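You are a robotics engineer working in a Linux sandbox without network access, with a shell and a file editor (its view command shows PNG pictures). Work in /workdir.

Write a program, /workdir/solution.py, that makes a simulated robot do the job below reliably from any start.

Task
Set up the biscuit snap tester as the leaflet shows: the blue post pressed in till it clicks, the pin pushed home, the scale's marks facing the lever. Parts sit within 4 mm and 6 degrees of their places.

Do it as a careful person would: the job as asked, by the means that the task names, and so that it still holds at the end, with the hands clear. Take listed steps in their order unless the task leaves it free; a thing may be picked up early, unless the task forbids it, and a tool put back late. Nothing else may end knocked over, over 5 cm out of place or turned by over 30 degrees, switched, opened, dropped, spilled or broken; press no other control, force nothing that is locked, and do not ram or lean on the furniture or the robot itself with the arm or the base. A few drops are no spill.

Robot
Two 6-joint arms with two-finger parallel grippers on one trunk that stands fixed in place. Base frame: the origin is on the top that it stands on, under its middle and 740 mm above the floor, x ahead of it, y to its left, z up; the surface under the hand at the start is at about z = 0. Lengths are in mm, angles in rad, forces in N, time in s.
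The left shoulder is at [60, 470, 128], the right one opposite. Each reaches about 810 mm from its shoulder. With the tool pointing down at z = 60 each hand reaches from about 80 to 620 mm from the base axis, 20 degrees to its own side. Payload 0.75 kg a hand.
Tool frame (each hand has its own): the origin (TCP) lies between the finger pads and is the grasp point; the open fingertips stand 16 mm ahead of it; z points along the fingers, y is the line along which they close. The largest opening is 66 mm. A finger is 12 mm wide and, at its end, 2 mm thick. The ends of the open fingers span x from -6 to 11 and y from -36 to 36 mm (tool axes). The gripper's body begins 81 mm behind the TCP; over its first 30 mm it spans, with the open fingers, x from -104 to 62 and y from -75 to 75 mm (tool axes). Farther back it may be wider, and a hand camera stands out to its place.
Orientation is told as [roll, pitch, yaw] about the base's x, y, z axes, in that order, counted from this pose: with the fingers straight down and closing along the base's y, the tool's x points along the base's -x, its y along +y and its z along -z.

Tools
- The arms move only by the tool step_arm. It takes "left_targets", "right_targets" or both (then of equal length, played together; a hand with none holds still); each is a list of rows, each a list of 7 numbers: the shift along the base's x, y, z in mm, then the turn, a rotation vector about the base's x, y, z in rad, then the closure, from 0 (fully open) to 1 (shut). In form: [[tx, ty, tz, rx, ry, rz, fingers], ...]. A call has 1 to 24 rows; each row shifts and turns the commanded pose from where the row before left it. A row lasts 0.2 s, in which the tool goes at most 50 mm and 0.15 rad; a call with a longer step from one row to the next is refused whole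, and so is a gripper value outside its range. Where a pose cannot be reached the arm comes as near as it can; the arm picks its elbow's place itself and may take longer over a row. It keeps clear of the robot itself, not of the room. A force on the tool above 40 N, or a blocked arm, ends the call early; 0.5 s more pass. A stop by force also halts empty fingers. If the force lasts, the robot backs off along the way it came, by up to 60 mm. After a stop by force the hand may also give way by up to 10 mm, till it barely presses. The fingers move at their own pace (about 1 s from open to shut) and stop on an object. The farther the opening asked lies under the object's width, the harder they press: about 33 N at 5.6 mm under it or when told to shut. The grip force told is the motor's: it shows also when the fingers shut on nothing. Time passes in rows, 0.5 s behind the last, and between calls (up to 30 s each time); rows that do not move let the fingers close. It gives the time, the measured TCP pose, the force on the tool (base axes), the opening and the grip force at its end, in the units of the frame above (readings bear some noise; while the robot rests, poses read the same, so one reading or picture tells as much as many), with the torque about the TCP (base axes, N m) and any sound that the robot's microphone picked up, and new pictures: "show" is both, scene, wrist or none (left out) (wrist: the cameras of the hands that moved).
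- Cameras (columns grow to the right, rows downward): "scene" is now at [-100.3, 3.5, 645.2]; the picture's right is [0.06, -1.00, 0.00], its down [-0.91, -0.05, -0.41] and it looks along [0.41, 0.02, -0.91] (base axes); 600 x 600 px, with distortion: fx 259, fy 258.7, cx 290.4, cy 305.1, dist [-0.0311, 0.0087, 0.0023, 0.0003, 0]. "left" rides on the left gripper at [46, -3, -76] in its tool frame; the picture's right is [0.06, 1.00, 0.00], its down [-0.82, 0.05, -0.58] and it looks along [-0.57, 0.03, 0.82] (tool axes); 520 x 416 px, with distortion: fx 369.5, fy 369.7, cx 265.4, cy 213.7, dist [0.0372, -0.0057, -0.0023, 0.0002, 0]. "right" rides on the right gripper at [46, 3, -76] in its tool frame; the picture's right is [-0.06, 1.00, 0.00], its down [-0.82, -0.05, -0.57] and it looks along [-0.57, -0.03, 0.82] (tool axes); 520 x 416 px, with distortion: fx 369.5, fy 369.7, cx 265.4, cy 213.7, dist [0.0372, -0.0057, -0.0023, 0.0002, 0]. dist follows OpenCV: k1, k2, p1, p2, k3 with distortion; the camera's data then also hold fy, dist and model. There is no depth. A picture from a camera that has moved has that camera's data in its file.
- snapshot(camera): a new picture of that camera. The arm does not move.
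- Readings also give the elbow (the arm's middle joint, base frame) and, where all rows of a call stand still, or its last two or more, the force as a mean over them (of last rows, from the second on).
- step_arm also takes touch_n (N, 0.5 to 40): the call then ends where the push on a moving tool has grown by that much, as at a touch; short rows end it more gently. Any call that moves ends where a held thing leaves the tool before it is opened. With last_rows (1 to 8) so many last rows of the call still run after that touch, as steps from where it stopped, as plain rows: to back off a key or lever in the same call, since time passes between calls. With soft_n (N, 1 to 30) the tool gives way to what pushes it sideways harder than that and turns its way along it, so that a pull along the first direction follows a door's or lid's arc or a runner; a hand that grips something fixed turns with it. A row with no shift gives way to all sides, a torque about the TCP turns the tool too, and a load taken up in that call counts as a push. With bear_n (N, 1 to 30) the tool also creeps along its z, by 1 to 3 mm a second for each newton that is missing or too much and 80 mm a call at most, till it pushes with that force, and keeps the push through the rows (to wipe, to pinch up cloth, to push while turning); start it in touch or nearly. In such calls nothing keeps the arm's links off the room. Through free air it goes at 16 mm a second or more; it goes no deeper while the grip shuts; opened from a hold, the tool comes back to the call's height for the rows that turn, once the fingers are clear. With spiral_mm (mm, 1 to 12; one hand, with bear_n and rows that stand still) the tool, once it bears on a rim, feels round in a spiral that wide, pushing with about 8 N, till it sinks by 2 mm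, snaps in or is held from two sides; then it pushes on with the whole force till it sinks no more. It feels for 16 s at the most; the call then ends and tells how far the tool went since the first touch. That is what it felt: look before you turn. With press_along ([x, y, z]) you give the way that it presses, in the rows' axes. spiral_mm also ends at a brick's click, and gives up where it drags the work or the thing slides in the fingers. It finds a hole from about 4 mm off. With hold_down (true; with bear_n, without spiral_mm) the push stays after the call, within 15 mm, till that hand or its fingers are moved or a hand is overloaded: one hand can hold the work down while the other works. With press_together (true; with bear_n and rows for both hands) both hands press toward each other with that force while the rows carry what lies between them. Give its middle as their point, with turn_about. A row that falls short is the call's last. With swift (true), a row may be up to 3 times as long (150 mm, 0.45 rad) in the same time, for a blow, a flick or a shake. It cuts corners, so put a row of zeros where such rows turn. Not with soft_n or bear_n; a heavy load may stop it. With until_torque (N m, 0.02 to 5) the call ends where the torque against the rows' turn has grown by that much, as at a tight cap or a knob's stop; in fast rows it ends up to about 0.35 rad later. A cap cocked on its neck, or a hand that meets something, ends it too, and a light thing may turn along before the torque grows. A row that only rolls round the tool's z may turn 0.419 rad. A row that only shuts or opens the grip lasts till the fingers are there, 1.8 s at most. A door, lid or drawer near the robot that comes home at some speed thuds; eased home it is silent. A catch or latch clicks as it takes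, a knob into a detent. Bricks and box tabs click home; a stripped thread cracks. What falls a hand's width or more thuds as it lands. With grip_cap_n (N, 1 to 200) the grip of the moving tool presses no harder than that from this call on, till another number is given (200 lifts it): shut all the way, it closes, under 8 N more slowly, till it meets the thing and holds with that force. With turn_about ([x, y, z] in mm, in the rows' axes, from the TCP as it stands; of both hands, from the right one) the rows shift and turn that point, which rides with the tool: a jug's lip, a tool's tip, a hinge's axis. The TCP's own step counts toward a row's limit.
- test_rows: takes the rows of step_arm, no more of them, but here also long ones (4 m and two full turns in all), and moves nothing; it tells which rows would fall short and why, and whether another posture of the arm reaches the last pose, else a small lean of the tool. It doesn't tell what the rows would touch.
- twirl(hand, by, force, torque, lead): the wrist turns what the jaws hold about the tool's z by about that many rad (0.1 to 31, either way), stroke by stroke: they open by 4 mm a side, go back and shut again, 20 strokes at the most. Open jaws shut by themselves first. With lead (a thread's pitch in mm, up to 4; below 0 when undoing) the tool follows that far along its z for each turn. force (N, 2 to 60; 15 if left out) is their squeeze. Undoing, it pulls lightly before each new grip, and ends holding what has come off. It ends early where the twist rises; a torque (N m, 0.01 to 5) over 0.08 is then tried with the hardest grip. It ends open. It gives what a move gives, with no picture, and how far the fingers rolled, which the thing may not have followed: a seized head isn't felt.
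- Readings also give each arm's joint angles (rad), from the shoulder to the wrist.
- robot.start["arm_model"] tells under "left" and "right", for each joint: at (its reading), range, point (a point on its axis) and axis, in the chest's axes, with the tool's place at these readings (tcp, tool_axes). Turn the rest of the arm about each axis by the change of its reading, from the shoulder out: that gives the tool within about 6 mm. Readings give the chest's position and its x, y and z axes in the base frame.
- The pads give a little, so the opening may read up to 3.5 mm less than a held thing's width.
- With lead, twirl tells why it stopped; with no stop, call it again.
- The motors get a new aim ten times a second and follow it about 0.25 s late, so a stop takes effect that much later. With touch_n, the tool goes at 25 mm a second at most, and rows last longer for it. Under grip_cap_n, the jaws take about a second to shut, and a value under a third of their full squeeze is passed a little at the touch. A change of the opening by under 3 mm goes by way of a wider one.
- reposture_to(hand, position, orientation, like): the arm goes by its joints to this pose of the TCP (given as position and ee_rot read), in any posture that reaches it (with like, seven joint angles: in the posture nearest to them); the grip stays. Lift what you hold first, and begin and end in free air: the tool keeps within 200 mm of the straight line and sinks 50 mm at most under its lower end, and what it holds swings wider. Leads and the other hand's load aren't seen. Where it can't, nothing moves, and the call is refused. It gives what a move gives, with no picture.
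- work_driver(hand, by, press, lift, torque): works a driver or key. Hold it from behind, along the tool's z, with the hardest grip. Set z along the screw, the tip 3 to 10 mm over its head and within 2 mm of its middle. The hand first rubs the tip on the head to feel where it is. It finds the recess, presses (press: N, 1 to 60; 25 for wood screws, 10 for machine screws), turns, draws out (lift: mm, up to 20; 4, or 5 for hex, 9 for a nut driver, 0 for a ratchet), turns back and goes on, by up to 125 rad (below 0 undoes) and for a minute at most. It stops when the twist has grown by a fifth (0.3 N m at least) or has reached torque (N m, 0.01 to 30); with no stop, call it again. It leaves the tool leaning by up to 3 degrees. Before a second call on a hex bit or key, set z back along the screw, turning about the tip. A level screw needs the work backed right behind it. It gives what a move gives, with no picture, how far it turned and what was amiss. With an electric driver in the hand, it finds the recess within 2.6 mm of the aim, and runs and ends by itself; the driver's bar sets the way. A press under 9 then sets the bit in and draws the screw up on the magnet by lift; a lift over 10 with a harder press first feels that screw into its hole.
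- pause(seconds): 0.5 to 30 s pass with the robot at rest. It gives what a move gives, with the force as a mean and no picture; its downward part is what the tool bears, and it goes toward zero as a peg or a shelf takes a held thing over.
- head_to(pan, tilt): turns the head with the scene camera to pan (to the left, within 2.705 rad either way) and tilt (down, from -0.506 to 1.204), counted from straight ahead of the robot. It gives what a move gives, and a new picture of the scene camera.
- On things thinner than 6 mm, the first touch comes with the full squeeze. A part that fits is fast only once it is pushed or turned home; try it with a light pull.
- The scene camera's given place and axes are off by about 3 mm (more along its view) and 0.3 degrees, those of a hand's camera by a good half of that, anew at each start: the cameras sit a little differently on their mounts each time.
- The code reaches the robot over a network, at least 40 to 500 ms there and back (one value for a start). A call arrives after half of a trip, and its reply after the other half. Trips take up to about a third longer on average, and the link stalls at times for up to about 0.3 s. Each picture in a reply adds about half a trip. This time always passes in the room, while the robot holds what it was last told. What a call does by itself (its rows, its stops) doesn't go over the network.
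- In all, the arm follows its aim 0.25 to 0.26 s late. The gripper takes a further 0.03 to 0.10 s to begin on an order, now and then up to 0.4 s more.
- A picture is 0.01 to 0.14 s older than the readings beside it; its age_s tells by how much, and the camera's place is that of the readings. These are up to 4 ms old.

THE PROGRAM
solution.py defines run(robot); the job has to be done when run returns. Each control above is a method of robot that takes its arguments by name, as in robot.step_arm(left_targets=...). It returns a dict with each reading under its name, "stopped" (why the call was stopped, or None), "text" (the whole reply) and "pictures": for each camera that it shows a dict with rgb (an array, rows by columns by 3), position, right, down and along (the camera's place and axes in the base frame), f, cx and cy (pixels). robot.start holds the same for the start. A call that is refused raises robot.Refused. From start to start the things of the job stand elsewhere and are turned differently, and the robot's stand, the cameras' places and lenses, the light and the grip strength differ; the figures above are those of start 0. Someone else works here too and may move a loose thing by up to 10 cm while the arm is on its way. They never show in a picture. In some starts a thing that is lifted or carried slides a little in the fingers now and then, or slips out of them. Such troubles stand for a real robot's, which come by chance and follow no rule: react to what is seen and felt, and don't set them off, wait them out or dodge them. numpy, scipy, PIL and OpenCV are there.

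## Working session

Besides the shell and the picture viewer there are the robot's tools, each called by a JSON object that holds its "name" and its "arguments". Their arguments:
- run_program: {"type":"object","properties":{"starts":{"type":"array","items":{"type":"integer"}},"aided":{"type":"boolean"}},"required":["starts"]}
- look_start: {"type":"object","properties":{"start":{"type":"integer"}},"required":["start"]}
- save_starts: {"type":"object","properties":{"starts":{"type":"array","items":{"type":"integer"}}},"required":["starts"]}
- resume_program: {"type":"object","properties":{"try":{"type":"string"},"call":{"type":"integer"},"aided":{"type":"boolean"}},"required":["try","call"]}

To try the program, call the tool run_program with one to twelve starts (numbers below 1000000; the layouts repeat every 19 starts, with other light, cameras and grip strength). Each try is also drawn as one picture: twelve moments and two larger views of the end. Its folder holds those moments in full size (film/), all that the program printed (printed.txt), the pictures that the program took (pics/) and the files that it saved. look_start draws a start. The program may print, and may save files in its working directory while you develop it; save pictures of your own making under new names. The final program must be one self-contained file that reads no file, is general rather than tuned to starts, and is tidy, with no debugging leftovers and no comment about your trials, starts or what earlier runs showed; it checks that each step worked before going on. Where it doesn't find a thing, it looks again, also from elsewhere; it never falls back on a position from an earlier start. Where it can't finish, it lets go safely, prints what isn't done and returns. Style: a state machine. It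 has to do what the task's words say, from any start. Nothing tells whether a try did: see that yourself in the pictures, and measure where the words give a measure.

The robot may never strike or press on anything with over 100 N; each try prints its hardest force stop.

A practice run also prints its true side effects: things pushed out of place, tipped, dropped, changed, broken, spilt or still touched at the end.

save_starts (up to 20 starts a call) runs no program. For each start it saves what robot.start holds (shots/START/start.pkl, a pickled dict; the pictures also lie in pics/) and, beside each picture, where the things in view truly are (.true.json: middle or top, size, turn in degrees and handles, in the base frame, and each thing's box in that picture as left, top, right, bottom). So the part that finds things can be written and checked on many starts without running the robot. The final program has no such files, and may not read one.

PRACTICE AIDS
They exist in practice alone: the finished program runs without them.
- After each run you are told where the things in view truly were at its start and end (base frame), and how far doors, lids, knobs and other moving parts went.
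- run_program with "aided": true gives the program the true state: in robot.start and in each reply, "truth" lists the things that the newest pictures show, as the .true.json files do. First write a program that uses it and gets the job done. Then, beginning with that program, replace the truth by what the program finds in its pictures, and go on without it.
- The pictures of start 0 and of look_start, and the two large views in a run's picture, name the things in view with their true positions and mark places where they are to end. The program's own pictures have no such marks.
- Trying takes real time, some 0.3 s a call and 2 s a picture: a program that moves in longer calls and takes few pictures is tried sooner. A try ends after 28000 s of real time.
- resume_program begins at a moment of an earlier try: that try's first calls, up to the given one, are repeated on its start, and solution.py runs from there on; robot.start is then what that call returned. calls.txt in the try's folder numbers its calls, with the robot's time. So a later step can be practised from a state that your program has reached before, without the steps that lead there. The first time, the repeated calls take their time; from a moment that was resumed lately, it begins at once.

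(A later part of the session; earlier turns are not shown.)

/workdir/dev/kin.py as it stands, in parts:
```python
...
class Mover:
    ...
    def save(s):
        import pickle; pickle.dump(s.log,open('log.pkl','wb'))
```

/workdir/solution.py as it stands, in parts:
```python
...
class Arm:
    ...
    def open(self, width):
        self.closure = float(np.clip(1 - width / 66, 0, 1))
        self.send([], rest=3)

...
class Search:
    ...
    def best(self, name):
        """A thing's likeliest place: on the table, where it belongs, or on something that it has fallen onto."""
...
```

View /workdir/pics/m.png

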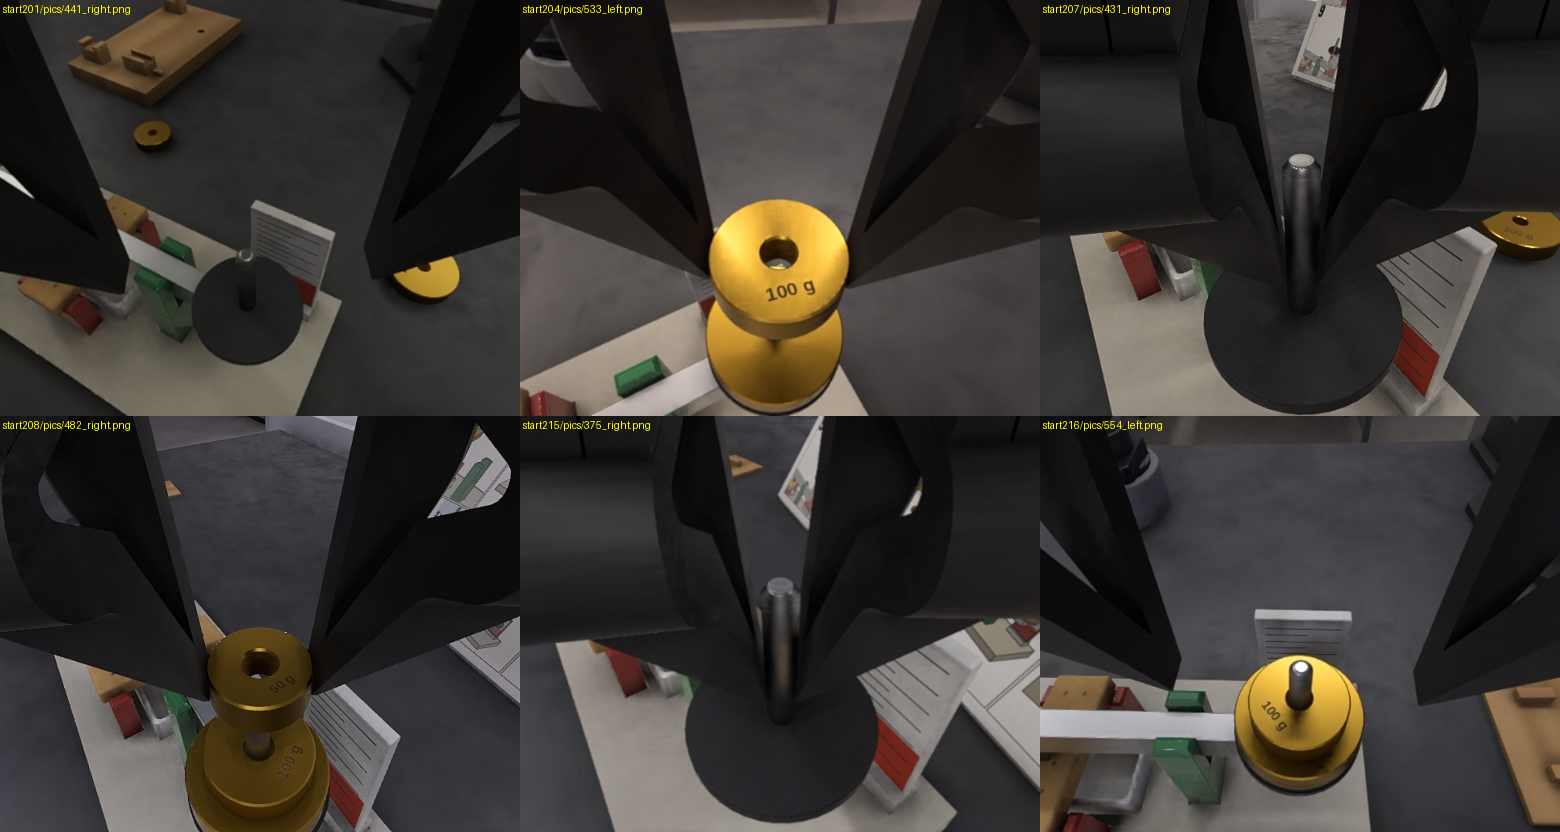

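View /workdir/runs/045_start207/film.png

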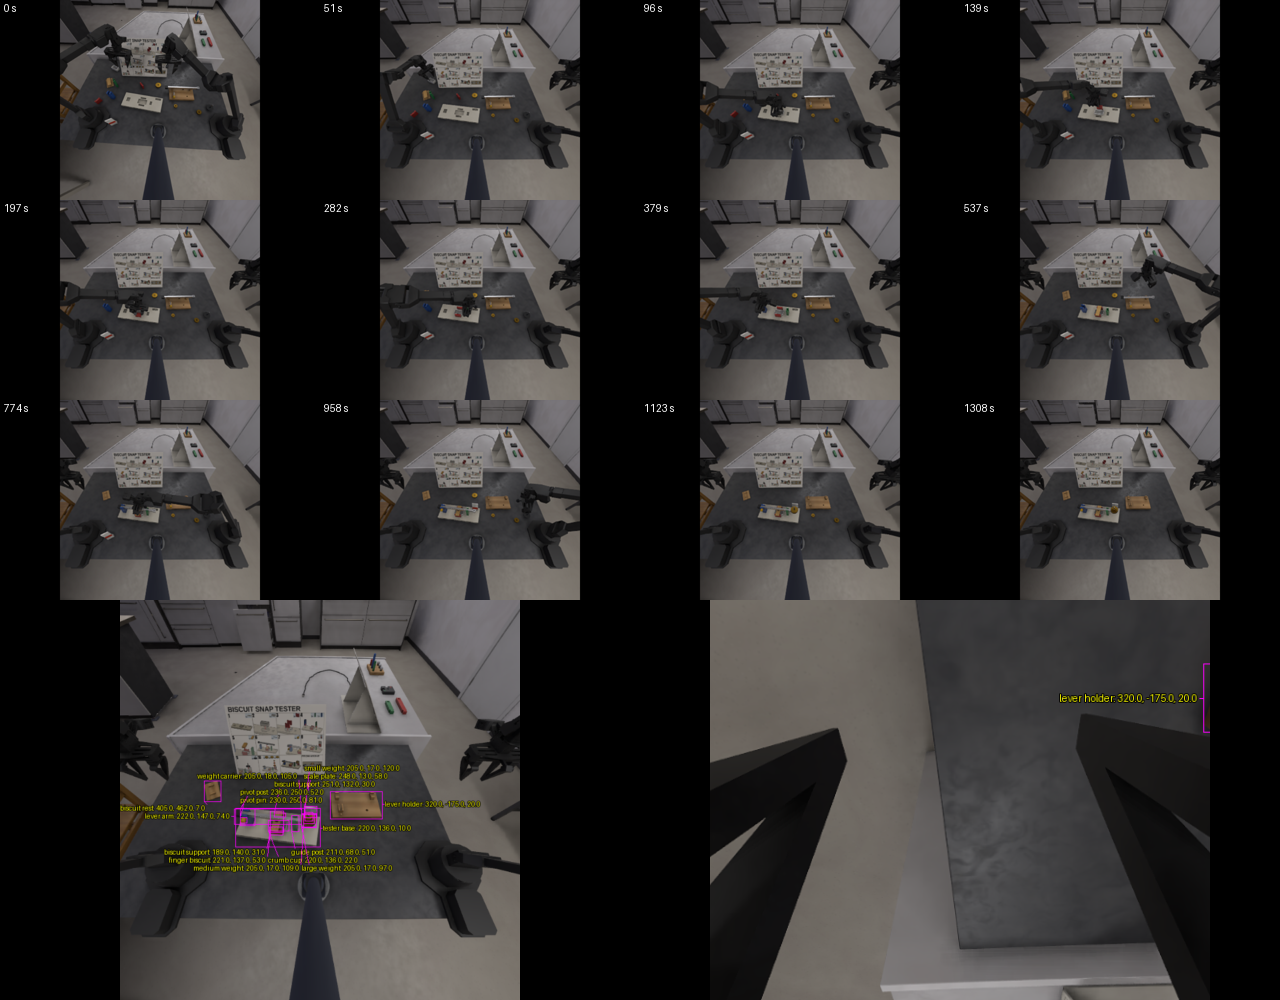

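```bash
cd /workdir; python3 - <<'E'
from PIL import Image, ImageDraw
import glob, numpy as np, cv2
S=Image.new('RGB',(4*420,336))
for k,s in enumerate((204,208,215,216)):
    fs=[f for f in sorted(glob.glob(f'runs/045_start{s}/pics/*.png')) if 'scene' not in f]; fs=fs[int(.36*len(fs)):int(.62*len(fs))]; best=None
    for f in fs:
        a=np.array(Image.open(f).convert('RGB')).astype(int); m=((a[...,0]>1.9*a[...,1])&(a[...,0]>1.7*a[...,2])&(a[...,0]>50)).astype(np.uint8)
        n,_,st,_=cv2.connectedComponentsWithStats(cv2.dilate(m,np.ones((7,7)))); ar=sorted(st[1:,4])[::-1]+[0,0]
        if best is None or ar[1]>best[0]: best=(ar[1],f)
    i=Image.open(best[1]).convert('RGB').rotate(180).resize((420,336)); ImageDraw.Draw(i).text((3,3),best[1][9:],fill='yellow'); S.paste(i,(k*420,0))
S.save('pics/m.png')
E
cmp solution.py /tmp/final_045.py && echo unchanged
```

```text
unchanged
```

View /workdir/pics/m.png

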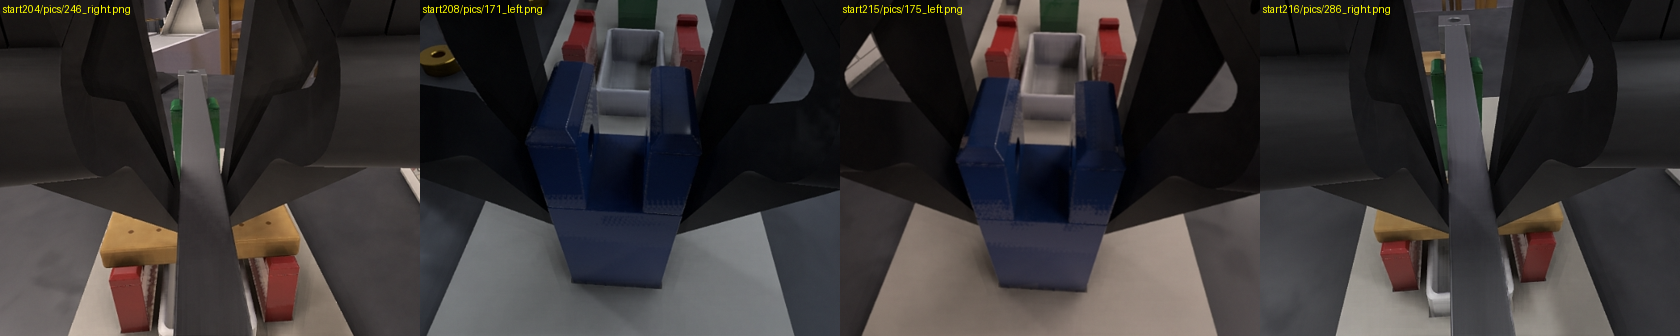

